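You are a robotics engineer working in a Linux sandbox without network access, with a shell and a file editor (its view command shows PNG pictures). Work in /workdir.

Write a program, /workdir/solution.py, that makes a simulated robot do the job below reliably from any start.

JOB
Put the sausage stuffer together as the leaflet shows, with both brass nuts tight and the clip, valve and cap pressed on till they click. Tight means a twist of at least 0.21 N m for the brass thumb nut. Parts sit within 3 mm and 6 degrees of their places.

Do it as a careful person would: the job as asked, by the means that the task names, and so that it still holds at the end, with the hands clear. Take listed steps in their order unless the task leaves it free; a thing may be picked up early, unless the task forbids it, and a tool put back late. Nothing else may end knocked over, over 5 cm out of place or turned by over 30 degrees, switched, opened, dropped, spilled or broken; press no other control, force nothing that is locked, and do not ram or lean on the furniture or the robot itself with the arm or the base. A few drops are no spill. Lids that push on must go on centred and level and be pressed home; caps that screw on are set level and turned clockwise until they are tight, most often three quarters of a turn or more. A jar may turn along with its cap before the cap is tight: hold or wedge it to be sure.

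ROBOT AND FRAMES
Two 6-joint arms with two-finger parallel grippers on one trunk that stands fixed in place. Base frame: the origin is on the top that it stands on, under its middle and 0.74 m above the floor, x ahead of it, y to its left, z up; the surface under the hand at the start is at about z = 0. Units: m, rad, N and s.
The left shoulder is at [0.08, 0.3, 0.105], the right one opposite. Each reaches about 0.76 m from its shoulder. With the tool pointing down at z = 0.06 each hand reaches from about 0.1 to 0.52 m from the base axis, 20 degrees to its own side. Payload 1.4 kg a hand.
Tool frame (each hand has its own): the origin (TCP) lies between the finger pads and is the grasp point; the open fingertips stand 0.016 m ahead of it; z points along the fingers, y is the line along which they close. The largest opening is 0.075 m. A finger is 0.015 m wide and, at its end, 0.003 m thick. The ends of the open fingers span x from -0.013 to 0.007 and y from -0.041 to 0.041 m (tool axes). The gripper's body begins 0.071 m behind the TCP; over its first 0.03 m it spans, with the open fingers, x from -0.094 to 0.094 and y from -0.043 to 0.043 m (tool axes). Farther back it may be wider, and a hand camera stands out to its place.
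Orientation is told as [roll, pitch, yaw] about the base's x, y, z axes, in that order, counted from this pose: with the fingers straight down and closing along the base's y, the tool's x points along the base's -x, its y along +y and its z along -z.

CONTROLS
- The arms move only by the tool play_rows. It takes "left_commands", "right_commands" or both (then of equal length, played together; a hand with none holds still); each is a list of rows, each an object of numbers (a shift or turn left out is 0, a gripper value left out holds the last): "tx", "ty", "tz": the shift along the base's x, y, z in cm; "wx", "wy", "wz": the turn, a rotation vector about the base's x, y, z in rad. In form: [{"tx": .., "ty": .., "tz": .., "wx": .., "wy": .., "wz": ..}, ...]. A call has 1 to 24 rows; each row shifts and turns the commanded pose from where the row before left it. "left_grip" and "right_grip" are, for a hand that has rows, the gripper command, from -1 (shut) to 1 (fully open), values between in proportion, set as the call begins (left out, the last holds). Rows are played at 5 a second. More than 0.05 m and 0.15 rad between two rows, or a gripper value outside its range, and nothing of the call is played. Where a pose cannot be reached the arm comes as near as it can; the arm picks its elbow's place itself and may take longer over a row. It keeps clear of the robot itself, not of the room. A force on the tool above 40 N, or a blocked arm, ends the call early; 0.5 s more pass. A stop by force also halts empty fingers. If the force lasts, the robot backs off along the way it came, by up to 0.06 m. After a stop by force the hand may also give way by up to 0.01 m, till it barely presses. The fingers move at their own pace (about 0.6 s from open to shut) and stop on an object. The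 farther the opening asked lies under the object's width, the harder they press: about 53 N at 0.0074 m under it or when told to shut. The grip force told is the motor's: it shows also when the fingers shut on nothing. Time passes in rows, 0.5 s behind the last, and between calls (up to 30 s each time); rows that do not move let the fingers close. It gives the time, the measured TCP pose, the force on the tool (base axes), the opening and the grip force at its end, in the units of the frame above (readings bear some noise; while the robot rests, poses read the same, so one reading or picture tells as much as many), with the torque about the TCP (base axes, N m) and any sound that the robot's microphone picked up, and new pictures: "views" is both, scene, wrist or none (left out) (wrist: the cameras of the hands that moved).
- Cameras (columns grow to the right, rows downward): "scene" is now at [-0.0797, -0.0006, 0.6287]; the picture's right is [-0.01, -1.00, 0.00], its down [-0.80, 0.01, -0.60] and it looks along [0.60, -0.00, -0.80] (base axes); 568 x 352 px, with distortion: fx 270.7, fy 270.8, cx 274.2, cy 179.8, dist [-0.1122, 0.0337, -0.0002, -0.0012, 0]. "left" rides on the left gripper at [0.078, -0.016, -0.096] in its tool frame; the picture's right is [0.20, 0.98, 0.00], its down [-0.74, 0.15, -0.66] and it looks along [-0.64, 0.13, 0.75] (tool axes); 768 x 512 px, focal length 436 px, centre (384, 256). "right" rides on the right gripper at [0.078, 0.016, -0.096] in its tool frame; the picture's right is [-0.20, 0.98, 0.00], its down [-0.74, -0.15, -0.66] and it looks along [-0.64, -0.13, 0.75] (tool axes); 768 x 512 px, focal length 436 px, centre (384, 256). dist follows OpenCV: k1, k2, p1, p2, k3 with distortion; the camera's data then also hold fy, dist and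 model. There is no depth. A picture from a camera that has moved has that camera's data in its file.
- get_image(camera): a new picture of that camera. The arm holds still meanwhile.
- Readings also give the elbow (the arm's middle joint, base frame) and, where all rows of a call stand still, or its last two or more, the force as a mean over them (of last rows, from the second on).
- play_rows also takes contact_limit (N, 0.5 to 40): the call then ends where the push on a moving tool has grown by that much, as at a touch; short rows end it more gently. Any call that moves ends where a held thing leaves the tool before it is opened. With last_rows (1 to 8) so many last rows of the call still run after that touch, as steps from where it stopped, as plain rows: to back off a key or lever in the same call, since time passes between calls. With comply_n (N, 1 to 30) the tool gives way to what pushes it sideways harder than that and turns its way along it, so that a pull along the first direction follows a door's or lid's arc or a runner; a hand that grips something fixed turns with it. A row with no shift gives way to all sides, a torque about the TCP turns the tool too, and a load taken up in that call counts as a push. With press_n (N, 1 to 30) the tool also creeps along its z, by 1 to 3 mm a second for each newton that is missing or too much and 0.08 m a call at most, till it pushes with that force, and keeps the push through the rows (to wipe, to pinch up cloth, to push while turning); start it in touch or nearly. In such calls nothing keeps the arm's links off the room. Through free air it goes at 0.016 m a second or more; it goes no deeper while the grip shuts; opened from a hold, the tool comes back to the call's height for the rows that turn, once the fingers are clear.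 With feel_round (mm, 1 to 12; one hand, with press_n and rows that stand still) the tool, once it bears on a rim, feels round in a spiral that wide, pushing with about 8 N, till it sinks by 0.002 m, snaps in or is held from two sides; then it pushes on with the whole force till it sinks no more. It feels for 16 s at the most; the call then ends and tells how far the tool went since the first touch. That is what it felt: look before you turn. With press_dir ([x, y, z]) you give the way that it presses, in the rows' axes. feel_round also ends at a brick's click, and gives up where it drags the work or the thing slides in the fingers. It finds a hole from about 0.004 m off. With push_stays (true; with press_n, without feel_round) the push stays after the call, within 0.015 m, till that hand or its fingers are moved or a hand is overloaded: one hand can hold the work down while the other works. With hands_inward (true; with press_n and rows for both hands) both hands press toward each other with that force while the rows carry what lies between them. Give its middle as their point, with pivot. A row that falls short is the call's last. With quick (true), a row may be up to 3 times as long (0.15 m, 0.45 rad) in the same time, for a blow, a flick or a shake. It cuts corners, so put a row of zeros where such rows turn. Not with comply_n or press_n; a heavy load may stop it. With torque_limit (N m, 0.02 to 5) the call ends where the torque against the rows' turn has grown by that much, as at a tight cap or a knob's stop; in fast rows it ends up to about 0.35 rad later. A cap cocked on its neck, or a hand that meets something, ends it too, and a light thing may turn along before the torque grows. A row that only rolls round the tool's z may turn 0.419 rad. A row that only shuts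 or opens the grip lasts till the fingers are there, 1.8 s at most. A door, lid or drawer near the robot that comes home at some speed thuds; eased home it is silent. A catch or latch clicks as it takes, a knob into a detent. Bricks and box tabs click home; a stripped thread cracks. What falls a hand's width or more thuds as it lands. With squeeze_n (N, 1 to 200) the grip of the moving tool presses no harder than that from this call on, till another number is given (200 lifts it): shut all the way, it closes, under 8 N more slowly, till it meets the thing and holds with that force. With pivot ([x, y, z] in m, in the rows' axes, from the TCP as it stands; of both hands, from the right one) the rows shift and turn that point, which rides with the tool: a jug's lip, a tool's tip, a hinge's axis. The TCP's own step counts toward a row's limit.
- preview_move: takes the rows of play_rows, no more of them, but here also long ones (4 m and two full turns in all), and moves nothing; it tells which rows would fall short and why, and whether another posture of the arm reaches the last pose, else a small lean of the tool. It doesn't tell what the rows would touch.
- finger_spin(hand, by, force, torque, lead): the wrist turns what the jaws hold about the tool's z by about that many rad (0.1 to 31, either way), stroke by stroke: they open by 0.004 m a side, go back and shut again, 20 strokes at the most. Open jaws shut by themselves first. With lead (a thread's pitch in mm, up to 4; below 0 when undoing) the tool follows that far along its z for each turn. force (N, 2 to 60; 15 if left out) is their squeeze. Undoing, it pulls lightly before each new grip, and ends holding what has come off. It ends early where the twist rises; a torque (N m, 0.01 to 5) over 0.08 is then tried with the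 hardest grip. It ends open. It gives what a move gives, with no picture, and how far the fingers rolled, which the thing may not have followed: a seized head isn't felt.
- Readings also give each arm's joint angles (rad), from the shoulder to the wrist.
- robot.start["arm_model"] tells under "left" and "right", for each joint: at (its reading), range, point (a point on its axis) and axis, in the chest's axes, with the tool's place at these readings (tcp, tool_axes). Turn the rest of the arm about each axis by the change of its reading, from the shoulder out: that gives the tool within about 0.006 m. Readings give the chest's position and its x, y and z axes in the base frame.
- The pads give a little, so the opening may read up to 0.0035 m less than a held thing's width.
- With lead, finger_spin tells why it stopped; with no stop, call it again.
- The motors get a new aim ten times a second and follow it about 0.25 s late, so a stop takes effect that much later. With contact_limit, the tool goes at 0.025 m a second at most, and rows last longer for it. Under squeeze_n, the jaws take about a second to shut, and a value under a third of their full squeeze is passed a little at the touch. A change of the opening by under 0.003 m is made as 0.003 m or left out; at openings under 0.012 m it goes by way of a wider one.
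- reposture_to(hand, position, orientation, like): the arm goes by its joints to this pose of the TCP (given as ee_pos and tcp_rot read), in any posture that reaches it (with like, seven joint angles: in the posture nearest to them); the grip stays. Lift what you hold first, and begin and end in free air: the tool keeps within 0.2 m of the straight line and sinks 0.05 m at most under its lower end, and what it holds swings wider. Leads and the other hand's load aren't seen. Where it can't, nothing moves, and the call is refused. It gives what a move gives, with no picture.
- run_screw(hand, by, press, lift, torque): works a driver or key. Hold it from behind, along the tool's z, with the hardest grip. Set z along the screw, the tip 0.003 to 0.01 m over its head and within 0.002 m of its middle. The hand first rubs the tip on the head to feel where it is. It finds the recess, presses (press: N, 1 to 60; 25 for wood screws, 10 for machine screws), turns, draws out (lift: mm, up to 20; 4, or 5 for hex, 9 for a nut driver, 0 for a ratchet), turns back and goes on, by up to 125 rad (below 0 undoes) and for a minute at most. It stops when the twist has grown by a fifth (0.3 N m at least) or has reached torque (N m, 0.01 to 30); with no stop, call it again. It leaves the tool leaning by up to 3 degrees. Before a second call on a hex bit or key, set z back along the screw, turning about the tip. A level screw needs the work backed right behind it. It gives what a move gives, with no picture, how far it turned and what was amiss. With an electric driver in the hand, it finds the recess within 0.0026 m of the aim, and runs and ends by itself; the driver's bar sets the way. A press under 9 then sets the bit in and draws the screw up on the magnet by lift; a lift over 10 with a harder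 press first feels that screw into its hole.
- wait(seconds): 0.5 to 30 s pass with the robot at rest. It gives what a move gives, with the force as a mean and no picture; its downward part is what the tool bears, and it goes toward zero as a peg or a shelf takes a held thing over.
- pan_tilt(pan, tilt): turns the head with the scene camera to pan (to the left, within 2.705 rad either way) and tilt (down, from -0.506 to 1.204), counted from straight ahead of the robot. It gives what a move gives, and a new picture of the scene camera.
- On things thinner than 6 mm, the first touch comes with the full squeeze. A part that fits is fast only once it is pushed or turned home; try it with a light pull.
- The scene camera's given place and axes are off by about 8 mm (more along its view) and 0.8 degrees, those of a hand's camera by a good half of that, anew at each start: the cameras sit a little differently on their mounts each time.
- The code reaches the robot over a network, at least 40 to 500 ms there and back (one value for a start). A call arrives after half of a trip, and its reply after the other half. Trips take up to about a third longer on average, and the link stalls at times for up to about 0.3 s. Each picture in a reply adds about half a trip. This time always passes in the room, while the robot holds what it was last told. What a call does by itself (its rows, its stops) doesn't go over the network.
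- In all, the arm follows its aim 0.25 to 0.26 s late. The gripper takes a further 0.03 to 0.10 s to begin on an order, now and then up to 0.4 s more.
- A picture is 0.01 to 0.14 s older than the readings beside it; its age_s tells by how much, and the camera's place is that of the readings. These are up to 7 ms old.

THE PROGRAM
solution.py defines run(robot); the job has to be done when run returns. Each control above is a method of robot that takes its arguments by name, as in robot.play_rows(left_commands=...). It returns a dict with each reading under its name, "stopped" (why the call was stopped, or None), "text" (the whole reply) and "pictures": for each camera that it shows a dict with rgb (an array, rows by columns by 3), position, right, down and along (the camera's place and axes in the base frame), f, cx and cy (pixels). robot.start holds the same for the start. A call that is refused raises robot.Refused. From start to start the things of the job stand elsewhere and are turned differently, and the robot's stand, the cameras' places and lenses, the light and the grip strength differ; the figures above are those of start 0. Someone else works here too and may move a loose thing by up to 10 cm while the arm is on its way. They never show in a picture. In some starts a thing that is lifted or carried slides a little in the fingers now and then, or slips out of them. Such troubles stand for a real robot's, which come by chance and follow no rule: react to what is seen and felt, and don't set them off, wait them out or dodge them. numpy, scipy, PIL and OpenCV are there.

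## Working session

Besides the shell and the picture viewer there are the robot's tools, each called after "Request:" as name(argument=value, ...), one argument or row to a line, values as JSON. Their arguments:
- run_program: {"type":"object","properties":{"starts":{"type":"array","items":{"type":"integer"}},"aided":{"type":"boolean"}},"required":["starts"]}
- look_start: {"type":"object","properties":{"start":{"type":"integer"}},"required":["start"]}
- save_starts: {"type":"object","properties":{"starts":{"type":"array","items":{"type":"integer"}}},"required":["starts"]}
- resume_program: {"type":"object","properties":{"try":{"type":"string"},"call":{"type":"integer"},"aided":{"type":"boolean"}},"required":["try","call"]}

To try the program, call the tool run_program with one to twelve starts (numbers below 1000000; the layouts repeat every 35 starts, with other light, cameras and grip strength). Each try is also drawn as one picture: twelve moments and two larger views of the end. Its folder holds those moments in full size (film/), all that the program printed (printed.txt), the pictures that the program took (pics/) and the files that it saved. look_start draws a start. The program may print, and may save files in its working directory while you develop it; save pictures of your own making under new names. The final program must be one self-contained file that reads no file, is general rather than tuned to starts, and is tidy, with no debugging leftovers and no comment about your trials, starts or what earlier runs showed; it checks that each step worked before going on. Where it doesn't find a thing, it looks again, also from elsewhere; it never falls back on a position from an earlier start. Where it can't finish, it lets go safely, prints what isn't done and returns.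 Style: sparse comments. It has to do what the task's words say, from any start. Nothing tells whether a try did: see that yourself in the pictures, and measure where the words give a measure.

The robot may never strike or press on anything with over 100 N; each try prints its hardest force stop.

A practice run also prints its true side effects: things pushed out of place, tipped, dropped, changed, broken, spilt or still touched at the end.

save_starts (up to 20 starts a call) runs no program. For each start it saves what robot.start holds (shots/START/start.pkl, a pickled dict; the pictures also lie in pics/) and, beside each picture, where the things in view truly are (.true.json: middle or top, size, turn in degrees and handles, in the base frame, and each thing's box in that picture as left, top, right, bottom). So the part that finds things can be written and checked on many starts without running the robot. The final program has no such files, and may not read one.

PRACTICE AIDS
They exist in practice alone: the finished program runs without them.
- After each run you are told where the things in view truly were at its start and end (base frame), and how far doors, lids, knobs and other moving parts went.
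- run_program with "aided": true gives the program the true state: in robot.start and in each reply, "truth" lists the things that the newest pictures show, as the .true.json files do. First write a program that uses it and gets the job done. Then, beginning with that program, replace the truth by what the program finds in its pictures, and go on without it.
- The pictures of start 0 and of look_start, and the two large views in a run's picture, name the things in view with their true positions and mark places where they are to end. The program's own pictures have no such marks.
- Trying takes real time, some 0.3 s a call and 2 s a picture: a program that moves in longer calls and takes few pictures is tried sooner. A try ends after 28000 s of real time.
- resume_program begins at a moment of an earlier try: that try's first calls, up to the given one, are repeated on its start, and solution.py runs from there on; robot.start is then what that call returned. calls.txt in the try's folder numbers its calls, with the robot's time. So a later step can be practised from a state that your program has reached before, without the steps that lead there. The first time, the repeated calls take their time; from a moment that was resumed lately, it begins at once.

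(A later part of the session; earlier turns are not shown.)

```bash
cd /workdir; cat src/a_geometry.py src/b_shapes.py
```

```text
"""Assembles the sausage stuffer: model-based vision, planned grasps and guarded insertions."""
import collections
import functools
import itertools
import re

import cv2
import numpy as np
from scipy import ndimage
from scipy.sparse import csgraph
from scipy.spatial import cKDTree

MM = 1e-3
DEG = np.pi / 180
EX, EY, EZ = np.eye(3)


# ---------------------------------------------------------------- poses

def norm(v):
    return np.linalg.norm(v, axis=-1)


def unit(v):
    v = np.asarray(v, float)
    return v / np.maximum(np.linalg.norm(v, axis=-1, keepdims=True), 1e-12)


def rot(w):
    return cv2.Rodrigues(np.asarray(w, float))[0]


def rotvec(R):
    w = np.array([R[2, 1] - R[1, 2], R[0, 2] - R[2, 0], R[1, 0] - R[0, 1]]) / 2
    angle = np.arctan2(norm(w), (np.trace(R) - 1) / 2)
    return unit(w) * angle if angle < 3 else cv2.Rodrigues(np.array(R))[0].ravel()


def about_axis(k, angle):
    i, j = (k + 1) % 3, (k + 2) % 3
    R = np.zeros(np.shape(angle) + (3, 3))
    R[..., k, k] = 1
    R[..., i, i] = R[..., j, j] = np.cos(angle)
    R[..., j, i] = np.sin(angle)
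    R[..., i, j] = -R[..., j, i]
    return R


rx, ry, rz = (functools.partial(about_axis, k) for k in range(3))


def pose(p=(0, 0, 0), R=np.eye(3)):
    T = np.zeros(np.broadcast_shapes(np.shape(p)[:-1], np.shape(R)[:-2]) + (4, 4))
    T[..., :3, :3], T[..., :3, 3], T[..., 3, 3] = R, p, 1
    return T


def inv(T):
    return np.linalg.inv(T)


def apply(T, points):
    return np.asarray(points) @ T[:3, :3].T + T[:3, 3]


def shifted(T, d):
    return pose(T[..., :3, 3] + d, T[..., :3, :3])


def turned(T, w, about):
    R = rot(w)
    return pose(about + R @ (T[:3, 3] - about), R @ T[:3, :3])


def skew(v):
    return np.array([[0, -v[2], v[1]], [v[2], 0, -v[0]], [-v[1], v[0], 0]])


def arc_factor(w):
    angle, W = max(norm(w), 1e-4), skew(w)
    return np.eye(3) + (1 - np.cos(angle)) / angle ** 2 * W + (angle - np.sin(angle)) / angle ** 3 * W @ W


def nudge(twist):
    return pose(arc_factor(twist[3:]) @ twist[:3], rot(twist[3:]))


def twist_between(A, B):
    """The twist, in A's axes, for which A @ nudge(twist) is B."""
    D = inv(A) @ B
    w = rotvec(D[:3, :3])
    return np.r_[np.linalg.solve(arc_factor(w), D[:3, 3]), w]


def blend(A, B, t):
    R = rot(t * rotvec(B[:3, :3] @ A[:3, :3].T)) @ A[:3, :3]
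    return pose(A[:3, 3] + t * (B[:3, 3] - A[:3, 3]), R)


def line(A, B, step, turn=0.08):
    """Poses from just after A up to B."""
    count = max(norm(B[:3, 3] - A[:3, 3]) / step, norm(twist_between(A, B)[3:]) / turn, 1)
    return [blend(A, B, t) for t in np.linspace(0, 1, int(np.ceil(count)) + 1)[1:]]


def spread(shift, turn):
    """Covariance of a twist from deviations in mm and degrees."""
    return np.diag(np.r_[np.broadcast_to(shift, 3) * MM, np.broadcast_to(turn, 3) * DEG] ** 2)


def adjoint(T):
    A = np.zeros((6, 6))
    A[:3, :3] = A[3:, 3:] = T[:3, :3]
    A[:3, 3:] = skew(T[:3, 3]) @ T[:3, :3]
    return A


def swing(a, b):
    """The shortest turn, as a rotation vector, that takes direction a to b."""
    w = np.cross(a, b)
    return unit(w) * np.arctan2(norm(w), np.dot(a, b))


def wrap(a):
    return (a + np.pi) % (2 * np.pi) - np.pi


# ---------------------------------------------------------------- meshes

def filleted(corners, steps=4):
    """Turns (x, y[, radius]) corners into a polyline with arcs."""
    out = []
    for i, c in enumerate(corners):
        p = np.array(c[:2], float)
        if len(c) < 3:
            out.append(p)
            continue
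        a, b = (unit(np.array(corners[k % len(corners)][:2]) - p) for k in (i - 1, i + 1))
        half = np.arccos(a @ b) / 2
        centre = p + unit(a + b) * c[2] / np.sin(half)
        u, v = (p + d * c[2] / np.tan(half) - centre for d in (a, b))
        out += [centre + c[2] * unit(u + (v - u) * t) for t in np.linspace(0, 1, steps + 1)]
    return np.array(out)


def lathe(profile, at=(0, 0, 0), R=np.eye(3), n=36):
    """A turned solid; the (r, z) profile runs out along the foot and up the outside."""
    a = np.arange(n) * 2 * np.pi / n
    rings = [np.c_[r * np.cos(a), r * np.sin(a), np.full(n, z)] for r, z in filleted(profile)]
    return np.array(rings) @ R.T + at


def slab(width, depth, corner, profile, at=(0, 0, 0), R=np.eye(3)):
    """A rounded rectangle swept along an (inset, z) profile; an inset of 99 closes it."""
    rings = []
    for inset, z in filleted(profile):
        w, d = max(width / 2 - inset, 1e-3), max(depth / 2 - inset, 1e-3)
        r = min(corner, w / 2, d / 2)
        loop = filleted([(w, -d, r), (w, d, r), (-w, d, r), (-w, -d, r)])
        rings.append(np.c_[loop, np.full(len(loop), z)])
    return np.array(rings) @ R.T + at


def prism(outline, z0, z1, at=(0, 0, 0), R=np.eye(3)):
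    loop = filleted(outline)
    middle = np.tile(loop.mean(0), (len(loop), 1))
    rings = [np.c_[xy, np.full(len(loop), z)] for xy, z in ((middle, z0), (loop, z0), (loop, z1), (middle, z1))]
    return np.array(rings) @ R.T + at


def box(x0, x1, y0, y1, z0, z1):
    (x0, x1), (y0, y1) = sorted((x0, x1)), sorted((y0, y1))
    return prism([(x1, y0), (x1, y1), (x0, y1), (x0, y0)], z0, z1)


class Mesh:
    """Quads and edges of some lofts, given in mm as (colour, rings) pairs."""

    def __init__(self, lofts):
        quads, normals, ends, sides, colours = [], [], [], [], []
        for colour, G in lofts:
            G = G * MM
            H = np.roll(G, -1, 1)
            N = unit(np.cross(H[1:] - G[:-1], G[1:] - H[:-1]))
            quads.append(np.stack([G[:-1], H[:-1], H[1:], G[1:]], 2).reshape(-1, 4, 3))
            normals.append(N.reshape(-1, 3))
            colours += [colour] * len(normals[-1])
            rim = np.concatenate([np.zeros_like(N[:1]), N, np.zeros_like(N[:1])])
            for a, b, m, n in ((G, H, rim[:-1], rim[1:]), (G[:-1], G[1:], np.roll(N, 1, 1), N)):
                ends.append(np.stack([a, b], 2).reshape(-1, 2, 3))
                sides.append(np.stack([m, n], 2).reshape(-1, 2, 3))
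        self.quads, self.normals = np.concatenate(quads), np.concatenate(normals)
        self.ends, self.sides = np.concatenate(ends), np.concatenate(sides)
        self.colours = np.array(colours)
        self.area = norm(np.cross(self.quads[:, 2] - self.quads[:, 0], self.quads[:, 3] - self.quads[:, 1])) / 2
        self.real = norm(self.ends[:, 1] - self.ends[:, 0]) > 0.05 * MM
        self.crease = (self.sides[:, 0] * self.sides[:, 1]).sum(1) < np.cos(33 * DEG)
        self.vertices = np.unique(self.quads.reshape(-1, 3).round(5), axis=0)
        self.centre = (self.vertices.min(0) + self.vertices.max(0)) / 2
        self.radius = norm(self.vertices - self.centre).max()

    def surface(self, step):
        """Evenly spread surface points with their normals and colours."""
        q = self.quads
        nu = np.ceil(np.maximum(norm(q[:, 1] - q[:, 0]), norm(q[:, 2] - q[:, 3])) / step * 1.5).astype(int)
        nv = np.ceil(np.maximum(norm(q[:, 3] - q[:, 0]), norm(q[:, 2] - q[:, 1])) / step * 1.5).astype(int)
        count = nu * nv * (self.area > 1e-9)
        face = np.repeat(np.arange(len(q)), count)
        k = np.arange(len(face)) - np.repeat(np.cumsum(count) - count, count)
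        u, v = ((k % nu[face] + 0.5) / nu[face])[:, None], ((k // nu[face] + 0.5) / nv[face])[:, None]
        p = (q[face, 0] * (1 - u) + q[face, 1] * u) * (1 - v) + (q[face, 3] * (1 - u) + q[face, 2] * u) * v
        cells = np.c_[np.floor(p / step), np.round(0.7 * self.normals[face])].astype(int)
        keep = np.unique(cells, axis=0, return_index=True)[1]
        return p[keep], self.normals[face[keep]], self.colours[face[keep]]

    def outline(self, eye):
        """Edges that show as lines from a point in the mesh's own frame."""
        facing = (self.sides * (eye - self.ends[:, :1])).sum(2) > 0
        contour = facing[:, 0] != facing[:, 1]
        return np.flatnonzero(self.real & (contour | (self.crease & facing.any(1))))

    def first_hit(self, T, rays):
        """Depth at which camera rays (z = 1) meet the mesh, posed at T in the camera's frame."""
        depth = np.full(len(rays), np.inf)
        centre = apply(T, self.centre)
        near = np.flatnonzero(norm(np.cross(unit(rays), centre)) < self.radius)
        if not len(near):
            return depth
        eye = inv(T)[:3, 3]
        offset = (self.normals * (self.quads[:, 0] - eye)).sum(1)
        front = (offset < 0) & (self.area > 1e-9)
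        q = self.quads[front] - eye
        walls = np.cross(np.roll(q, -1, 1), q).astype(np.float32)
        d = rays[near] @ T[:3, :3]
        inside = np.ones((len(d), len(q)), bool)
        for k in range(4):
            inside &= d.astype(np.float32) @ walls[:, k].T >= -1e-11
        i, j = np.nonzero(inside)
        t = offset[front][j] / np.minimum((d[i] * self.normals[front][j]).sum(1), -1e-9)
        np.minimum.at(depth, near[i], t)
        return depth


# ---------------------------------------------------------------- parts

RED, STEEL, MEAT, WHITE, BLUE, BRASS, BLACK, WOOD, PAPER, TABLE, HOLE = range(11)
FRONT = rx(np.pi / 2)
UPRIGHT, ON_SIDE, UPSIDE_DOWN = np.eye(3), rx(np.pi / 2), rx(np.pi)
ALL_ROUND = rz(np.arange(24) * 15 * DEG)
HALF_TURN = rz(np.array([0, np.pi]))
VENT = np.array([24.4, 0, 18])

# Where to pinch a part (mm): the middle, the closing axis, the width, and half the faces' length and height
Site = collections.namedtuple('Site', 'centre axis width half_length half_height cost', defaults=[0])


class Shape:
    """A part's looks and bulk, the turns that leave it alike, how it can lie and where it can be pinched."""

    def __init__(self, lofts, alike=(UPRIGHT,), rests=(UPRIGHT,), sites=(), lean=180, glare=0.1):
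        self.mesh, self.glare = Mesh(lofts), glare * MM
        self.alike, self.round, self.sites, self.lean = pose(R=np.array(alike)), len(alike) > 4, sites, lean
        self.rests = [pose(-(self.mesh.vertices @ R[2]).min() * EZ, R) for R in rests]
        self.cell = np.clip(self.mesh.radius / 30, 2.5 * MM, 6 * MM)
        skin = self.mesh.surface(self.cell / 2.5)[0]
        self.tree, self.corner = cKDTree(skin), skin.min(0) - 0.08
        empty = np.ones(np.ceil((skin.max(0) + 0.08 - self.corner) / self.cell).astype(int), bool)
        empty[tuple(((skin - self.corner) / self.cell).astype(int).T)] = False
        self.field = (ndimage.distance_transform_edt(empty) * self.cell).astype(np.float32)
        self.cloud = self.mesh.surface(np.clip(self.mesh.radius / 10, 3 * MM, 8 * MM))[0]
        self.patches = self.mesh.surface(self.mesh.radius / 12)

    def distance(self, points):
        cells = np.clip(((points - self.corner) / self.cell).astype(int), 0, np.array(self.field.shape) - 1)
        d = self.field[cells[..., 0], cells[..., 1], cells[..., 2]]
        near = d < 2.1 * self.cell
        d[near] = self.tree.query(points[near])[0]
        return d


def frame_shape():
    ring = [[(r * np.cos(a), r * np.sin(a), z) for r, z in ((39.7, 14), (39.7, 25.8), (46, 25.8), (46, 14))]
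            for a in np.linspace(-54.6, 234.6, 56) * DEG]
    rim = [[(x * (37.1 + out), y * (26.3 + out) - 115, z) for x, y in ((1, -1), (1, 1), (-1, 1), (-1, -1))]
           for out, z in ((3.3, 14), (3.3, 17.2), (0, 17.2), (0, 14))]
    post = [(12, 14), (12, 17.8), (9, 20.1), (9, 144), (3.7, 144), (3.7, 170), (2.5, 171.3), (0, 171.3)]
    lofts = [(RED, slab(179.7, 209.6, 4.1, [(120, 1.4), (0, 1.4, 4.2), (0, 14, 4.2), (120, 14)], at=(0, -45, 0))),
             (RED, np.array(ring)), (RED, np.array(rim))]
    for s in (-1, 1):
        lofts += [(RED, box(s * 23.5, s * 29.8, -51.7, -34.3, 14, 27.4)), (STEEL, lathe(post, at=(s * 70, 0, 0)))]
    return Shape(lofts, glare=0.3)


def barrel_shape():
    lofts = [(STEEL, lathe([(0, 0), (39.5, 0), (39.5, 95), (37.3, 95), (37.3, 71)], n=72)),
             (MEAT, lathe([(37.3, 71), (0, 71)], n=72)),
             (STEEL, box(-22, 22, -45.4, -33, 3.5, 41)), (STEEL, box(-22, 22, -53.4, -45.4, 3.5, 6.5))]
    for s in (-1, 1):
        lofts += [(STEEL, box(s * 18, s * 22.1, -53.4, -45.4, 6.5, 41)),
                  (STEEL, box(s * 13.5, s * 18, -53.4, -50.6, 6.5, 39))]
    return Shape(lofts, sites=[Site(R @ (38.4, 0, 85), R @ EX, 2.2, 1, 10) for R in ALL_ROUND], lean=40, glare=0.4)


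def horn_shape():
    flange = prism([(16.9 * x, 16.9 * y, 4.5) for x, y in ((1, -1), (1, 1), (-1, 1), (-1, -1))], 0, 4, R=FRONT)
    tube = lathe([(12.6, 4), (8.05, 32.5), (6.6, 86), (5.4, 86), (5.4, 60)], R=FRONT)
    return Shape([(WHITE, flange), (WHITE, tube)], ry(np.arange(4) * np.pi / 2), (rx(7.2 * DEG), rx(-np.pi / 2)),
                 [Site((0, -24, 0), EX, 21, 8, 0, 0.4), Site((0, -44, 0), EX, 16, 10, 0)])


def clip_shape():
    lofts = [(BLACK, slab(52, 14.6, 1.9, [(99, 8.9), (0, 8.9), (0, 17.7, 1.9), (99, 17.7)]))]
    lofts += [(BLACK, box(s * 22.7, s * 26, -7.15, 7.15, 0, 8.9)) for s in (-1, 1)]
    return Shape(lofts, HALF_TURN, (UPRIGHT, ON_SIDE, UPSIDE_DOWN), [Site((0, 0, 9), EX, 52, 6, 8)])


def piston_shape():
    return Shape([(WHITE, lathe([(0, 0), (36, 0, 1.5), (36, 6)], n=64)), (BLUE, lathe([(36, 6), (36, 11)], n=64)),
                  (WHITE, lathe([(36, 11), (36, 18, 1), (11, 18)], n=64)),
                  (WHITE, lathe([(11, 18), (11, 36), (4.9, 36), (4.9, 18)])),
                  (HOLE, lathe([(3.05, 0), (3.05, -18)], at=VENT, n=20))],
                 sites=[Site((0, 0, 28), R @ EX, 22, 0, 8) for R in ALL_ROUND[:12]], lean=50)


def yoke_shape():
    lofts = [(RED, box(-86, 86, -15.9, 15.9, 0.3, 9.7)), (RED, box(-19.8, 33.8, -21.9, 21.9, 10, 45)),
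             (STEEL, lathe([(9, 22), (9, 43.9), (0, 43.9)], at=(16, 0, 28.2), R=FRONT)),
             (STEEL, box(11.4, 20.6, -67.9, -43.9, 23.6, 32.8))]
    lofts += [(HOLE, lathe([(r, z), (r, 0)], at=(x, 0, 0), n=24))
              for x, r, z in ((-70, 4.9, 9.7), (70, 4.9, 9.7), (0, 6.5, 45))]
    return Shape(lofts, lean=60, sites=[Site((7, -3, 33), EX, 53.6, 10, 12), Site((-5, 0, 35), EY, 43.8, 10, 10, 0.4)])


def crank_shape():
    socket = [[(5.3 * x, y, 5.3 * z) for x, z in ((1, -1), (1, 1), (-1, 1), (-1, -1))] for y in (0, -21.8)]
    grip = [(0, 19.6), (6, 19.6), (9.8, 25), (10.2, 60), (6, 64.4), (0, 64.4)]
    return Shape([(STEEL, lathe([(0, 0), (10.9, 0), (10.9, 21.8), (0, 21.8)], R=FRONT)), (HOLE, np.array(socket)),
                  (STEEL, box(8, 77, -19.6, -15.5, -6.5, 6.5)), (BLACK, lathe(grip, at=(70, 0, 0), R=FRONT))],
                 rests=(UPRIGHT, ry(np.pi)), glare=0.4,
                 sites=[Site((33, -17.6, 0), EY, 4.2, 12, 6.5), Site((70, -42, 0), EX, 20, 14, 0, 2)])


def rod_shape():
    profile = [(0, 0), (4.4, 0), (4.4, 20), (5.7, 24), (5.7, 114), (6, 115), (6, 129, 1), (0, 129)]
    return Shape([(STEEL, lathe(profile, n=20))], ALL_ROUND, (ON_SIDE,), [Site((0, 0, 120), EX, 12, 0, 8)], glare=0.4)


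def board_shape():
    return Shape([(WOOD, slab(270, 70, 2, [(150, 0), (0, 0), (0, 10, 1.5), (150, 10)])),
                  (WOOD, lathe([(15.9, 10), (15.9, 34), (5, 34), (5, 10)], at=(-105, 0, 0))),
                  (WOOD, lathe([(8, 10), (8, 17), (3, 17), (3, 10)], at=(-55, 0, 0)))])


@functools.lru_cache()
def shapes():
    lying = (UPRIGHT, ON_SIDE, UPSIDE_DOWN)
    pan = [(99, 0), (0, 0, 1.5), (0, 10), (0.25, 13.7), (1.9, 13.7), (2, 2, 1.5), (99, 2)]
    valve = [(0, -4.8), (2.2, -4.8), (2.75, -3.8), (2.75, 0), (7, 0), (7, 15.6, 1.9), (0, 15.6)]
    nut = [(3.9, 0), (11, 0), (11, 5.1), (13.6, 5.1), (13.6, 15.6), (11.8, 18), (3.9, 18), (3.9, 0)]
    cap = [(6, 0), (11, 0), (11, 21, 5), (0, 21)]
    sheet = slab(420, 297, 1, [(250, -2), (0, -2), (0, 0), (250, 0)], at=rx(63 * DEG) @ (0, 148.5, 0), R=rx(63 * DEG))
    return dict(
        frame=frame_shape(), barrel=barrel_shape(), horn=horn_shape(), clip=clip_shape(), piston=piston_shape(),
        yoke=yoke_shape(), crank=crank_shape(), rod=rod_shape(), board=board_shape(), leaflet=Shape([(PAPER, sheet)]),
        pan=Shape([(STEEL, slab(72, 50, 4.7, pan))], HALF_TURN, lean=60, glare=0.8,
                  sites=[Site((0, 0, 8), EY, 50, 12, 6), Site((34.8, 0, 8), EX, 2.4, 8, 6, 1),
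                         Site((0, 23.8, 8), EY, 2.4, 12, 6, 1), Site((-34.8, 0, 8), EX, 2.4, 8, 6, 1),
                         Site((0, -23.8, 8), EY, 2.4, 12, 6, 1)]),
        valve=Shape([(BLUE, lathe(valve, n=24))], ALL_ROUND, lying[1:], [Site((0, 0, 7.5), EX, 14, 0, 7)]),
        nut=Shape([(BRASS, lathe(nut))], ALL_ROUND, lying, [Site((0, 0, 10.4), EX, 27.4, 0, 5.3)], glare=0.25),
        cap=Shape([(BLACK, lathe(cap))], ALL_ROUND, lying, [Site((0, 0, 8.5), EX, 22, 0, 8.5)]))
```

```bash
cd /workdir; cat src/d_arm.py src/e_filter.py
```

```text
# ---------------------------------------------------------------- the arms' geometry

LOW = np.array([-2.583, -1.536, 0.035, -1.536, 0.035, -2.059])
HIGH = np.array([3.019, 2.059, 3.054, 1.536, 3.107, 2.059])
LINKS = np.array([[0.02, 0, 0], [0, 0, 0.264], [-0.06, 0, 0.245], [0, 0, 0.0741], [0, 0, 0], [0.044, 0, 0.1662]])
FULL_OPENING = 0.075
# Cross-sections of a finger: z, back and front x, inner and outer offset from the pad (mm)
FINGER = np.array([(-59, -65.8, 8.9, 2.3, 24.6), (-13.8, -27.4, 8.1, 0, 6.4), (11.5, -9.7, 7.6, 0, 2.2),
                   (14, -3.1, 7.1, -0.5, 1.8)])


def shoulder(side):
    return np.array([0.06, 0.3 * side, 0.105])


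def chain(side, q):
    """The joints' points (the last is the TCP), their axes and the tool's pose."""
    turns = (rz(-side * q[..., 0]), ry(q[..., 1]), ry(q[..., 2]), ry(q[..., 3]),
             rx(-side * (q[..., 4] - np.pi / 2)), rz(-side * q[..., 5]))
    R, points, axes = np.eye(3), [shoulder(side) + 0 * q[..., :1]], []
    for turn, link, axis in zip(turns, LINKS, (-side * EZ, EY, EY, EY, -side * EX, -side * EZ)):
        R = R @ turn
        axes.append(R @ axis)
        points.append(points[-1] + R @ link)
    return np.stack(points, -2), np.stack(axes, -2), pose(points[-1], R)


def forward(side, q):
    return chain(side, q)[2]


def inverse(side, T):
    """Joint angles for tool poses; NaN where out of reach."""
    w = T[..., :3, 3] - T[..., :3, :3] @ LINKS[5] - shoulder(side)
    heading = np.arctan2(w[..., 1], w[..., 0])
    M = rz(-heading) @ T[..., :3, :3]
    pitch = np.arctan2(M[..., 0, 2], M[..., 2, 2]) % (2 * np.pi)
    u = norm(w[..., :2]) - LINKS[0, 0] - LINKS[3, 2] * np.sin(pitch)
    v = w[..., 2] - LINKS[3, 2] * np.cos(pitch)
    upper, fore = norm(LINKS[1:3])
    cosine = (u * u + v * v - upper ** 2 - fore ** 2) / (2 * upper * fore)
    bend = np.arccos(np.where(abs(cosine) < 0.985, cosine, np.nan))
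    lift = np.arctan2(u, v) - np.arctan2(fore * np.sin(bend), upper + fore * cosine)
    elbow = bend + np.arctan2(-LINKS[2, 0], LINKS[2, 2])
    return np.stack([-side * heading, lift, elbow, pitch - lift - elbow,
                     np.pi / 2 + side * np.arcsin(np.clip(M[..., 1, 2], -1, 1)),
                     -side * np.arctan2(M[..., 1, 0], M[..., 1, 1])], -1)


def gravity_torques(points, axes):
    middles = (points[1:6] + points[2:7]) / 2
    moments = np.cross(middles[None] - points[:6, None], -9.81 * EZ) * np.array([1.47, 0.98, 0.47, 0.4, 0.6])[:, None]
    return (np.einsum('jkc,jc->jk', moments, axes) * np.triu(np.ones((6, 5)), -1)).sum(1)


def finger_lofts(opening, sections=FINGER):
    lofts = []
    for s in (-1, 1):
        pad = opening / MM / 2
        rings = [[(front, s * (pad + inner), z), (front, s * (pad + outer), z),
                  (back, s * (pad + 0.4 * inner + 0.6 * outer), z), (back, s * (pad + inner), z)][::s]
                 for z, back, front, inner, outer in sections]
        lofts.append((BLACK, np.array(rings + [[np.mean(rings[-1], 0)] * 4])))
    return lofts


HAND_BODY = [(BLACK, box(-70, 10, -62, 62, -77, -54)), (BLACK, box(-94, -15, -43, 43, -101, -71)),
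             (BLACK, lathe([(0, -200), (32, -200), (32, -77), (0, -77)], at=(-44, 0, 0), n=12))]


@functools.lru_cache(200)
def hand_mesh(opening_mm):
    return Mesh(finger_lofts(opening_mm * MM) + HAND_BODY)


@functools.lru_cache(200)
def hand_balls(opening_mm):
    """Balls (centre, radius) that cover a hand and its camera; they are finest at the fingertips."""
    sections = np.r_[FINGER[:2], [(10, -13, 7.5, 0, 3.2), (16, -8, 7, 0, 3)]]
    fingers = Mesh(finger_lofts(opening_mm * MM, sections))
    fine, coarse = fingers.surface(3.5 * MM)[0], fingers.surface(9 * MM)[0]
    groups = [(fine[fine[:, 2] > -0.012], 0), (coarse[coarse[:, 2] <= -0.012], 2 * MM),
              (Mesh(HAND_BODY).surface(20 * MM)[0], 7 * MM),
              ([(x, y, -0.1) for x in (0.02, 0.05, 0.078) for y in (-0.016, 0.016)], 20 * MM)]
    return np.concatenate([np.c_[p, np.full(len(p), r)] for p, r in groups])


def link_balls(side, q):
    points = chain(side, q)[0]
    forearm = points[..., 2, :] + (rz(-side * q[..., 0]) @ ry(q[..., 1] + q[..., 2]))[..., 0] * LINKS[2, 0]
    spans = ((points[..., 1, :], points[..., 2, :], 0.05), (forearm, points[..., 3, :], 0.042),
             (points[..., 3, :], points[..., 4, :], 0.042))
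    return np.stack([np.concatenate([a + (b - a) * t, r + 0 * a[..., :1]], -1)
                     for a, b, r in spans for t in np.linspace(0, 1, 6)], -2)


def placed_balls(T, balls):
    centres = balls[:, :3] @ np.swapaxes(T[..., :3, :3], -1, -2) + T[..., None, :3, 3]
    return np.concatenate([centres, np.broadcast_to(balls[:, 3:], centres[..., :1].shape)], -1)


# ---------------------------------------------------------------- what is believed about the world

STATES = 190


class Guess:
    """A pose, with the derivative of its twist by the errors that the filter tracks."""

    def __init__(self, T, J=None):
        self.T, self.J = T, np.zeros((6, STATES)) if J is None else J

    def __matmul__(self, other):
        other = other if isinstance(other, Guess) else Guess(other)
        return Guess(self.T @ other.T, adjoint(inv(other.T)) @ self.J + other.J)

    def inverse(self):
        return Guess(inv(self.T), -adjoint(self.T) @ self.J)


class Filter:
    """One Kalman filter over the arms' calibration and all poses."""

    def __init__(self):
        self.P, self.members, self.used = np.zeros((STATES, STATES)), [], 0

    def enrol(self, member, covariance):
        member.slot = slice(self.used, self.used + len(covariance))
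        self.P[member.slot, member.slot] = covariance
        self.members.append(member)
        self.used = member.slot.stop

    def covariance(self, guess):
        return guess.J @ self.P @ guess.J.T

    def remap(self, slot, rows, noise):
        F = np.eye(STATES)
        F[slot] = rows
        self.P = F @ self.P @ F.T
        self.P[slot, slot] += noise

    def absorb(self, guess, information, pull):
        """Takes in a measurement of a guess's twist, given in information form."""
        cross = self.P @ guess.J.T
        gain = cross @ inv(np.eye(6) + information @ guess.J @ cross)
        self.P -= gain @ information @ cross.T
        self.P = (self.P + self.P.T) / 2
        step = gain @ pull
        for member in self.members:
            member.correct(step[member.slot])

    def tie(self, guess, T, covariance):
        information = inv(covariance)
        self.absorb(guess, information, information @ twist_between(guess.T, T))


class Node:
    """An uncertain pose relative to a parent, or to the base frame."""

    def __init__(self, belief, T, covariance, parent=None):
        self.belief, self.local, self.parent = belief, T, parent
        belief.enrol(self, covariance)

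    def correct(self, step):
        self.local = self.local @ nudge(step)

    def guess(self):
        own = Guess(self.local)
        own.J[:, self.slot] = np.eye(6)
        return self.parent.guess() @ own if self.parent else own

    @property
    def T(self):
        return self.parent.T @ self.local if self.parent else self.local

    def loosen(self, covariance):
        self.belief.P[self.slot, self.slot] += covariance

    def put(self, guess, covariance, parent=None):
        relative = parent.guess().inverse() @ guess if parent else guess
        self.belief.remap(self.slot, relative.J, covariance)
        self.local, self.parent = relative.T, parent

    def rides_on(self, other):
        return self is other or (isinstance(self.parent, Node) and self.parent.rides_on(other)) or self.parent is other


class Calibration:
    """How an arm's true tool pose differs from its readings."""

    OFFSET, PLAY, SAG, BACKLASH, BUILD = slice(0, 6), slice(6, 12), slice(12, 18), slice(18, 24), slice(24, 36)
    PLAY_SIGMA = np.array([0.06, 0.07, 0.09, 0.12, 0.12, 0.15]) * DEG

    def __init__(self, belief, side, q):
        self.belief, self.side, self.q, self.slack, self.cached = belief, side, q, np.zeros(6), None
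        self.values = np.r_[np.zeros(12), 0, 0.05, 0.3, 0.15, 0, 0, 0.08, 0.05, 0.03, 0.02, 0.07, 0.08, np.zeros(12)]
        self.values *= DEG
        belief.enrol(self, np.diag(np.r_[
            np.array([0.6, 0.6, 1.5, 2.2, 2.2, 2.2]) * DEG, self.PLAY_SIGMA,
            np.array([0, 0.05, 0.3, 0.25, 0.3, 0, 0.04, 0.04, 0.04, 0.04, 0.04, 0.04]) * DEG,
            np.array([3, 3, 2, 1.5, 1.5, 1.5, 1.5, 1.5]) * MM, np.array([0.3, 0.3, 0.4, 0.4]) * DEG] ** 2))

    def correct(self, step):
        self.values += step
        self.cached = None

    def slack_at(self, q):
        return np.clip(self.slack + (q - self.q) / (0.1 * DEG), -1, 1)

    def moved_to(self, q):
        self.shake(np.exp(-abs(q - self.q) / 0.3 - norm(q - self.q) / 1.5))
        self.slack, self.q = self.slack_at(q), q

    def shake(self, kept):
        """Forgets part of the joints' play, which changes as they move or take a load."""
        slot = slice(self.slot.start + self.PLAY.start, self.slot.start + self.PLAY.stop)
        kept = np.broadcast_to(kept, 6)
        self.belief.remap(slot, np.eye(STATES)[slot] * kept[:, None], np.diag(self.PLAY_SIGMA ** 2 * (1 - kept ** 2)))
        self.values[self.PLAY] *= kept
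        self.cached = None

    def bend(self):
        """Allows for the joints giving way while the tool bears on something."""
        slot = slice(self.slot.start + self.PLAY.start, self.slot.start + self.PLAY.stop)
        self.belief.P[slot, slot] += np.diag((2 * self.PLAY_SIGMA) ** 2)

    def evaluate(self, q):
        x, slack = self.values, self.slack_at(q)
        load = gravity_torques(*chain(self.side, q)[:2])
        points, axes, T = chain(self.side, q + x[self.OFFSET] + x[self.PLAY] + x[self.SAG] * load
                                - x[self.BACKLASH] * slack)
        shifts = [EX, EY, EZ, *unit(np.diff(points[1:4], axis=0)), *T[:3, :3].T]
        hinges = [*zip(points, axes), (points[0], EX), (points[0], EY), (points[5], T[:3, 0]), (points[5], T[:3, 1])]
        twists = adjoint(inv(T)) @ np.array([np.r_[np.cross(p, a), a] for p, a in hinges]
                                            + [np.r_[d, 0, 0, 0] for d in shifts]).T
        joints, build = twists[:, :6], np.c_[twists[:, 10:], twists[:, 6:10]]
        guess = Guess(T @ nudge(build @ x[self.BUILD]))
        guess.J[:, self.slot] = np.c_[joints, joints, joints * load, -joints * slack, build]
        return guess

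    def guess(self):
        self.cached = self.cached or self.evaluate(self.q)
        return self.cached

    @property
    def T(self):
        return self.guess().T

    def reading_for(self, T):
        wanted, q = inverse(self.side, T), self.q
        for _ in range(4):
            if np.isfinite(q).all():
                q = q + wanted - inverse(self.side, self.evaluate(q).T)
        return q

    def room(self, q):
        """How far true joint angles are from the nearest limit; -1 where there are none."""
        q = q - self.values[self.OFFSET]
        return np.nan_to_num(np.minimum(q - LOW, HIGH - q).min(-1), nan=-1.0)
```

```bash
cd /workdir; cat src/f_vision.py src/g_motion.py
```

```text
# ---------------------------------------------------------------- pictures

# Each material's mean and deviation in (red - green, green - blue, brightness), as logarithms relative to the table
PALETTE = {RED: ((0.7, -0.11, -0.15), (0.12, 0.05, 0.3)), STEEL: ((-0.14, -0.14, 0.2), (0.05, 0.05, 0.4)),
           MEAT: ((0.24, -0.12, 0), (0.11, 0.04, 0.33)), WHITE: ((-0.18, -0.165, 0.58), (0.035, 0.04, 0.3)),
           BLUE: ((-0.42, -0.55, -0.12), (0.18, 0.15, 0.3)), BRASS: ((0.11, 0.75, -0.3), (0.09, 0.22, 0.42)),
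           BLACK: ((-0.11, -0.13, -0.75), (0.07, 0.08, 0.28)), WOOD: ((0.02, 0.13, 0.38), (0.04, 0.06, 0.22)),
           PAPER: ((-0.17, -0.15, 0.4), (0.04, 0.045, 0.3)), TABLE: ((0.01, 0.01, -0.1), (0.04, 0.045, 0.27))}
TABLE_TONE = np.log([113, 87, 64])
BINS, PAD = 8, 70


def tint(tones):
    red, green, blue = np.moveaxis(tones, -1, 0)
    return np.stack([red - green, green - blue, (red + green + blue) / 3], -1)


class Picture:
    def __init__(self, data, table_tone=None):
        self.rgb = np.ascontiguousarray(data['rgb'], np.uint8)
        u, _, vt = np.linalg.svd(np.array([data['right'], data['down'], data['along']]).T)
        self.told = pose(data['position'], u @ vt)
        self.size = np.array(self.rgb.shape[1::-1])
        self.f, self.c = data['f'], np.array([data['cx'], data['cy']]) - 0.5
        self.valid = np.ones(self.rgb.shape[:2], np.uint8)
        if data.get('dist') is not None:
            K = np.array([[self.f, 0, self.c[0]], [0, data.get('fy', self.f), self.c[1]], [0, 0, 1]])
            self.f, self.size = self.f * 2, np.array([1300, 800])
            self.c = (self.size - 1) / 2
            ideal = np.array([[self.f, 0, self.c[0]], [0, self.f, self.c[1]], [0, 0, 1]])
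            maps = cv2.initUndistortRectifyMap(K, np.asarray(data['dist'], float), None, ideal,
                                               tuple(self.size), cv2.CV_32FC1)
            self.rgb = cv2.remap(self.rgb, *maps, cv2.INTER_CUBIC, borderMode=cv2.BORDER_REPLICATE)
            self.valid = cv2.remap(self.valid, *maps, cv2.INTER_NEAREST)
        self.valid[:4] = self.valid[-4:] = self.valid[:, :4] = self.valid[:, -4:] = 0
        self.smooth = cv2.GaussianBlur(self.rgb.astype(np.float32), (0, 0), 0.7)
        self.tones = np.log(self.smooth + 10)
        self.table_tone = self.find_table_tone() if table_tone is None else table_tone

    def find_table_tone(self):
        ground = np.stack(np.meshgrid(np.linspace(0.05, 0.58, 120), np.linspace(-0.45, 0.45, 200), 0), -1)
        pixels = self.project(apply(inv(self.told), ground.reshape(-1, 3)))
        tones, tone = self.at(self.tones, pixels[self.contains(pixels)]), TABLE_TONE
        for width in (0.15, 0.1, 0.07, 0.05, 0.05, 0.05):
            weight = np.exp(-((tint(tones - tone) / (width, width, 6 * width)) ** 2).sum(1) / 2) + 1e-9
            tone = weight @ tones / weight.sum() if len(tones) else tone
        return tone

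    def project(self, points):
        return points[..., :2] / np.maximum(points[..., 2:], 1e-3) * self.f + self.c

    def rays(self, pixels):
        pixels = np.asarray(pixels, float)
        return np.concatenate([(pixels - self.c) / self.f, np.ones_like(pixels[..., :1])], -1)

    def at(self, image, pixels):
        index = np.clip(np.round(pixels), 0, self.size - 1).astype(int)
        return image[index[..., 1], index[..., 0]]

    def contains(self, pixels):
        return self.at(self.valid, pixels) > 0

    def pixel_motion(self, T, points):
        """Pixels that points of a body move by, for each component of the body's twist."""
        p = apply(T, points)
        z = np.maximum(p[:, 2], 0.02)[:, None, None]
        g = self.f / z * (T[:2, :3] - p[:, :2, None] / z * T[2, :3])
        return np.concatenate([g, np.cross(points[:, None], g)], -1)

    def silhouette(self, mesh, T):
        mask = np.zeros(self.size[::-1] // 2, np.uint8)
        corners = apply(T, mesh.quads)
        corners = corners[(corners[..., 2] > 0.01).all(1)]
        for quad in np.round(self.project(corners) / 2 - 0.25).astype(np.int32):
            cv2.fillConvexPoly(mask, quad, 1)
        return cv2.dilate(mask, np.ones((3, 3))) > 0

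    def blank(self, mask):
        """Stops the colours under a half-size mask from speaking for anything."""
        self.cues[BINS:, PAD:-PAD, PAD:-PAD][:, mask] = 0.1

    def materials(self):
        """For each material, how well each pixel's colour speaks for it; at half size."""
        colour = tint(cv2.resize(self.tones, tuple(self.size // 2), interpolation=cv2.INTER_AREA) - self.table_tone)
        odds = np.array([(1 + (((colour - mean) / width) ** 2).sum(-1) / 6) ** -4.5 / np.prod(width)
                         for mean, width in (PALETTE[k] for k in range(HOLE))], np.float32)
        odds[TABLE] *= 4
        pale = odds[[STEEL, WHITE, PAPER]].max(0)
        rivals = odds.sum(0) - odds[[STEEL, WHITE, PAPER]].sum(0) + pale + 1
        odds[STEEL] = pale
        odds[[WHITE, PAPER]] *= 2
        return np.minimum(odds / rivals, 1)

    def cues(self):
        """Half-size, padded maps of steps in tone by their direction, then those of the materials."""
        gx, gy = (cv2.Sobel(self.tones, -1, *order) / 8 for order in ((1, 0), (0, 1)))
        xx, xy, yy = ((a * b).sum(2) for a, b in ((gx, gx), (gx, gy), (gy, gy)))
        maps = []
        for angle in np.arange(BINS) * 2 * np.pi / BINS:
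            g = np.maximum(1.5 * ((xx - yy) * np.float32(np.cos(angle)) + 2 * xy * np.float32(np.sin(angle)))
                           - 0.5 * (xx + yy), 0)
            g = cv2.dilate(g / (g + 0.002), np.ones((3, 3)))
            maps.append(cv2.GaussianBlur(cv2.resize(g, tuple(self.size // 2), interpolation=cv2.INTER_AREA), (0, 0), 0.8))
        return np.pad(np.r_[maps, self.materials], ((0, 0), (PAD, PAD), (PAD, PAD)), constant_values=0.3)


def hidden(points, blockers, slack=1.5 * MM):
    """Which points in a camera's frame lie behind one of the (mesh, pose) blockers."""
    behind = np.zeros(len(points), bool)
    for mesh, T in blockers:
        behind |= mesh.first_hit(T, points / points[:, 2:]) < points[:, 2] - slack
    return behind


class Edges:
    """Sample points on the lines that one body shows in a picture."""

    def __init__(self, picture, mesh, T, blockers):
        spacing = np.clip(picture.f * mesh.radius / max(norm(apply(T, mesh.centre)), 0.05) / 20, 2, 7)
        index = mesh.outline(inv(T)[:3, 3])
        ends = apply(T, mesh.ends[index])
        length = np.minimum(norm(np.diff(picture.project(ends), axis=1)[:, 0]), 1200)
        count = np.where((ends[..., 2] > 0.02).all(1), np.maximum(np.round(length / spacing), 1), 0).astype(int)
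        k = np.repeat(np.arange(len(index)), count)
        t = (np.arange(len(k)) - np.repeat(np.cumsum(count) - count, count) + 0.5) / count[k]
        p = ends[k, 0] + (ends[k, 1] - ends[k, 0]) * t[:, None]
        keep = picture.contains(picture.project(p))
        k, p = k[keep], p[keep]
        normal = unit(np.cross(ends[k, 0], ends[k, 1])[:, :2])
        aside = np.c_[normal, np.zeros(len(p))] * p[:, 2:] / picture.f
        behind_itself = hidden(np.r_[p + 0.4 * aside, p - 0.4 * aside], [(mesh, T)]).reshape(2, -1).all(0)
        keep = ~behind_itself & ~hidden(np.r_[p + 2.5 * aside, p - 2.5 * aside], blockers).reshape(2, -1).any(0)
        self.points, self.normal, self.pixels = apply(inv(T), p[keep]), normal[keep], picture.project(p[keep])
        self.length = (length[k] / count[k])[keep]
        self.index = index[k[keep]]

    def search(self, picture, reach):
        """Finds the strongest steps in tone along each sample's normal."""
        along = self.normal[:, ::-1] * [1, -1]
        s = np.arange(-reach - 1.5, reach + 1.6, 0.5)
        across = self.pixels[:, None] + s[:, None] * self.normal[:, None]
        tones = sum(cv2.remap(picture.smooth, (across + o * along[:, None]).astype(np.float32), None, cv2.INTER_LINEAR,
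                              borderMode=cv2.BORDER_REPLICATE) for o in (-1.5, 0, 1.5)) / 3
        slope = tones[:, 2:] - tones[:, :-2]
        grey = slope.mean(2, keepdims=True)
        g = np.sqrt(grey[..., 0] ** 2 + 2.0 * ((slope - grey) ** 2).sum(2))
        left, mid, right = g[:, :-2], g[:, 1:-1], g[:, 2:]
        peak = np.where((mid > left) & (mid >= right), mid, 0) / (tones[:, 2:-2].mean(2) + 25)
        best = np.argsort(-peak, 1)[:, :4]
        left, mid, right, self.strength = (np.take_along_axis(v, best, 1) for v in (left, mid, right, peak))
        offset = s[2:-2][best] + 0.25 * (left - right) / np.minimum(left - 2 * mid + right, -1e-9) * (self.strength > 0)
        self.found = offset + (self.pixels * self.normal).sum(1)[:, None]

    def residuals(self, picture, T, scale):
        """Distance of each sample to its likeliest step, and how far to trust it."""
        r = self.found - (picture.project(apply(T, self.points)) * self.normal).sum(1)[:, None]
        trust = self.strength ** 2 / (self.strength ** 2 + 0.03 ** 2) / (1 + (r / scale) ** 2) ** 2
        best = np.argmax(trust * np.sqrt(self.strength), 1)[:, None]
        return np.take_along_axis(r, best, 1)[:, 0], np.take_along_axis(trust, best, 1)[:, 0]


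def showing_patches(picture, shape, T, blockers):
    """Surface points in view, with their material and the pixels that each covers."""
    points, normals, colours = shape.patches
    p = apply(T, points)
    facing = -(normals @ T[:3, :3].T * unit(p)).sum(1)
    k = np.flatnonzero((facing > 0.15) & (colours != HOLE) & (p[:, 2] > 0.02) & picture.contains(picture.project(p)))
    k = k[~hidden(p[k], [(shape.mesh, T), *blockers])]
    return points[k], colours[k], facing[k] * (picture.f * shape.mesh.radius / 12 / p[k, 2]) ** 2


def even_draw(weights, count):
    return np.searchsorted(np.cumsum(weights), (np.arange(count) + 0.5) / count * weights.sum())


class Template:
    """A body's edges and colours as a list of lookups in a picture's cue maps."""

    def __init__(self, picture, shape, T, blockers, count=120):
        edges = Edges(picture, shape.mesh, T, blockers)
        patches, colours, areas = showing_patches(picture, shape, T, blockers)
        self.usable = edges.length.sum() > 25 and len(patches) > 3
        if self.usable:
            e, c = even_draw(edges.length, count), even_draw(areas * np.where(colours == STEEL, 0.3, 1), count // 2)
            bins = np.round(np.arctan2(edges.normal[e, 1], edges.normal[e, 0]) / np.pi * BINS).astype(int) % BINS
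            self.points, self.maps = np.r_[edges.points[e], patches[c]], np.r_[bins, BINS + colours[c]]

    def scores(self, picture, T, reach):
        """The match at each shift by two pixels, up to reach such steps either way."""
        spots = np.round(picture.project(apply(T, self.points)) / 2 - 0.25).astype(int) + PAD - reach
        spots = np.clip(spots, 0, picture.size // 2 + 2 * PAD - 2 * reach - 1)
        return sum(picture.cues[m, y:y + 2 * reach + 1, x:x + 2 * reach + 1]
                   for m, (x, y) in zip(self.maps, spots)) / len(spots)


class Sighting:
    """A body's pose in a camera's frame, fitted to its edges from a first guess and under a prior."""

    def __init__(self, picture, shape, prior, covariance, blockers, start, reach):
        self.T, self.support, self.colour, self.length, self.merit = start, 0.0, 0.0, 0.0, -1.0
        firmness = inv(covariance + spread(0.02, 0.02))
        for reach in [r for r in (10, 6) if r <= reach] + [3.5, 2.5]:
            edges = Edges(picture, shape.mesh, self.T, blockers)
            if edges.length.sum() < 25:
                return
            edges.search(picture, reach)
            for _ in range(4):
                r, trust = edges.residuals(picture, self.T, 0.4 * reach)
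                J = np.einsum('ni,nij->nj', edges.normal, picture.pixel_motion(self.T, edges.points))
                J[:, 5] *= not shape.round
                weighted = J.T * trust * edges.length / 4
                information, pull = weighted @ J, weighted @ r
                error = twist_between(prior, self.T)
                self.T = self.T @ nudge(np.linalg.solve(information + firmness, pull - firmness @ error))
        self.edges, self.length = edges, edges.length.sum()
        self.support = trust @ edges.length / self.length
        self.surprise = error @ firmness @ error
        damping = inv(np.eye(6) + information @ self.model_error(picture, shape, edges))
        self.information, self.pull = damping @ information, damping @ (pull + information @ error)
        patches, colours, areas = showing_patches(picture, shape, self.T, blockers)
        if len(patches):
            x, y = np.clip(picture.project(apply(self.T, patches)) // 2, 0, picture.size // 2 - 1).astype(int).T
            areas = areas * np.where(colours == STEEL, 0.3, 1)
            self.colour = picture.materials[colours, y, x] @ areas / areas.sum()
        self.merit = self.support + 0.3 * self.colour - 0.004 * self.surprise

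    def model_error(self, picture, shape, edges):
        """What no number of edge samples averages out; blur mostly falsifies the distance."""
        middle = edges.points.mean(0)
        sight = middle - inv(self.T)[:3, 3]
        pixel, size = norm(sight) / picture.f, max(norm(edges.points - middle).mean(), 3 * MM)
        bias = shape.glare + 0.2 * pixel
        error = np.diag(np.r_[[0.4 * shape.glare + 0.2 * pixel] * 3, [bias / size] * 3] ** 2)
        error[:3, :3] += np.outer(sight, sight) * (bias / size) ** 2
        lever = adjoint(pose(middle))
        return lever @ error @ lever.T


def sight(picture, shape, prior, covariance, blockers):
    """Searches a picture for a body within the uncertainty of its pose; None if it is out of view."""
    template = Template(picture, shape, prior, blockers)
    if not template.usable:
        return None
    motion = picture.pixel_motion(prior, template.points)
    if shape.round:
        motion[..., 5] = 0

    def blur(C):
        return np.sqrt(np.einsum('nij,jk,nik->n', motion, C, motion).mean())

    starts = [prior]
    if blur(covariance) > 2.5:
        shift = motion.mean(0)
        shift_covariance = shift @ covariance @ shift.T + np.eye(2)
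        gain = covariance @ shift.T @ inv(shift_covariance)
        rest = covariance - gain @ shift @ covariance
        reach = int(min(1.7 * np.sqrt(np.linalg.eigvalsh(shift_covariance)[1]) + 2, PAD - 5))
        shifts = 2.0 * np.stack(np.meshgrid(*[np.arange(-reach, reach + 1)] * 2), -1)
        penalty = 0.004 * np.einsum('yxi,ij,yxj->yx', shifts, inv(shift_covariance), shifts)
        draws = np.random.default_rng(0).multivariate_normal(np.zeros(6), rest, int(min(2 * blur(rest) ** 2, 60)),
                                                             check_valid='ignore')
        found = []
        for draw in [np.zeros(6), *draws]:
            draw[5] *= not shape.round
            scores = template.scores(picture, prior @ nudge(draw), reach) - penalty
            found.append((scores.max(), draw + gain @ shifts.reshape(-1, 2)[scores.argmax()]))
        found.sort(key=lambda item: -item[0])
        starts = [prior @ nudge(twist) for _, twist in found[:3]]
    reach = 10 if blur(covariance) > 12 else 6 if blur(covariance) > 1.2 else 0
    return max((Sighting(picture, shape, prior, covariance, blockers, start, reach) for start in starts),
               key=lambda s: s.merit)


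# ---------------------------------------------------------------- moving an arm

TOOL_DOWN = np.diag([-1.0, 1, -1])
# By how much each joint trails its aim, how much that varies, and how far a load pulls it off (rad)
FRICTION = np.array([1.0, 2.0, 3.0, 8.5, 5.5, 7.0]) * 1e-3
SCATTER = np.array([1.0, 2.5, 3.0, 3.5, 2.5, 3.0]) * 1e-3
DROOP = np.array([1, 6, 10, 30, 20, 10]) * 1e-3


class Trouble(Exception):
    pass


class Missing(Trouble):
    def __init__(self, body):
        super().__init__(f'the {body.kind} is not where it was')
        self.body = body


class Arm:
    """Drives one soft arm so that its true tool, as calibrated, follows poses in the base frame."""

    def __init__(self, world, name, start):
        self.world, self.name, self.side = world, name, 1 if name == 'left' else -1
        self.calibration = Calibration(world.belief, self.side, inverse(self.side, self.told_pose(start)))
        self.read(start)
        self.told_mount = inv(self.told_pose(start)) @ Picture(start['pictures'][name]).told
        self.camera = Node(world.belief, self.told_mount, spread(4.5, 0.3), self.calibration)
        self.aim, self.bias, self.doubt = self.q, np.zeros(6), SCATTER ** 2
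        self.held, self.table_tone = None, None

    def told_pose(self, reply):
        roll, pitch, yaw = reply[self.name + '_tcp_rot']
        return pose(reply[self.name + '_ee_pos'], rz(yaw) @ ry(pitch) @ rx(roll) @ TOOL_DOWN)

    def moved_to(self, told):
        q = inverse(self.side, told)
        if np.isfinite(q).all():
            self.calibration.moved_to(q)

    def read(self, reply):
        self.moved_to(self.told_pose(reply))
        self.width, self.joints = reply[self.name + '_width'], reply[self.name + '_joint angles']
        self.force, self.torque = (np.array(reply[f'{self.name}_ft_{key}']) for key in ('force', 'torque'))

    @property
    def q(self):
        return self.calibration.q

    @property
    def T(self):
        return self.calibration.T

    @property
    def angles(self):
        return inverse(self.side, self.T)

    @property
    def gap_mm(self):
        return round(self.width / MM)

    def play(self, aims, **options):
        """Sends joint aims as rows; gives the reason if the robot stopped early."""
        poses = [forward(self.side, self.aim)]
        for q in aims:
            poses += line(poses[-1], forward(self.side, q), 0.048, 0.145)
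        rows = [dict(zip(('tx', 'ty', 'tz', 'wx', 'wy', 'wz'),
                         np.r_[100 * (B[:3, 3] - A[:3, 3]), rotvec(B[:3, :3] @ A[:3, :3].T)].round(5).tolist()))
                for A, B in zip(poses, poses[1:])]
        for k in range(0, len(rows), 24):
            stopped = self.world.call('play_rows', **{self.name + '_commands': rows[k:k + 24]}, **options)['stopped']
            if stopped or 'press_n' in options:
                self.relax()
                return stopped
        self.aim = aims[-1]
        return None

    def relax(self):
        """Puts the aim, which a stop or a press leaves unknown, where the arm is."""
        self.aim = np.clip(self.q + self.bias, LOW + 0.005, HIGH - 0.005)
        T = forward(self.side, self.aim)
        R = T[:3, :3] @ TOOL_DOWN
        angles = np.arctan2(R[2, 1], R[2, 2]), -np.arcsin(R[2, 0]), np.arctan2(R[1, 0], R[0, 0])
        try:
            self.world.call('reposture_to', hand=self.name, position=T[:3, 3].tolist(),
                            orientation=np.array(angles).tolist(), like=self.joints)
        except Trouble as trouble:
            note('RELAX', trouble)
            self.doubt = self.doubt + DROOP ** 2

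    def follow(self, poses, **options):
        return self.steer([self.calibration.reading_for(T) for T in poses], **options)

    def steer(self, readings, rest=2, wait=0, free=True, **options):
        """Moves through free air, leading each joint by its friction and learning its lasting error."""
        if not np.isfinite(readings).all():
            raise Trouble('a pose is out of reach')
        aims, start, last = [], self.q, self.q
        lead = np.clip(self.aim - self.q - self.bias, -FRICTION, FRICTION)
        for q in readings:
            lead = lead + (FRICTION * np.sign(q - last) - lead) * np.minimum(abs(q - last) / 0.001, 1)
            aims.append(np.clip(q + self.bias + lead, LOW + 0.005, HIGH - 0.005))
            last = q
        stopped = self.play([self.aim] * wait + aims + aims[-1:] * rest, **options)
        if free and not stopped:
            self.doubt = self.doubt + (0.35 * SCATTER) ** 2 + (DROOP * min(norm(self.q - start), 0.5)) ** 2
            gain = self.doubt / (self.doubt + SCATTER ** 2 + FRICTION ** 2 * (abs(self.q - start) < SCATTER))
            self.bias += gain * (self.aim - self.q - lead - self.bias)
            self.doubt *= 1 - gain
        return stopped

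    def glide(self, goal, step=0.012, **options):
        return self.follow(line(self.T, goal, step), **options)

    def miss(self, goal, point):
        return apply(goal, point) - apply(self.T, point)

    def settle(self, goal, point=np.zeros(3), within=0.7 * MM, tries=4, **options):
        for _ in range(tries):
            if norm(self.miss(goal, point)) < within and norm(twist_between(self.T, goal)[3:]) < 0.8 * DEG:
                break
            if self.glide(goal, **options):
                break

    def push(self, shift, turn=np.zeros(3), about=np.zeros(3), **options):
        """Shifts and turns the aim alone, as is needed in touch."""
        target = inverse(self.side, shifted(turned(self.T, turn, about), shift))
        if not np.isfinite(target).all():
            raise Trouble('a pose is out of reach')
        return self.play([self.aim + target - self.angles], **options)

    def jaws(self, opening, squeeze=200):
        return {'squeeze_n': squeeze, self.name + '_grip': 2 * min(opening / FULL_OPENING, 1) - 1}

    def grip(self, opening, squeeze=200):
        self.play([self.aim], **self.jaws(opening, squeeze))

    def changed_load(self):
        self.calibration.shake(0.7)
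        self.doubt = self.doubt + DROOP ** 2
```

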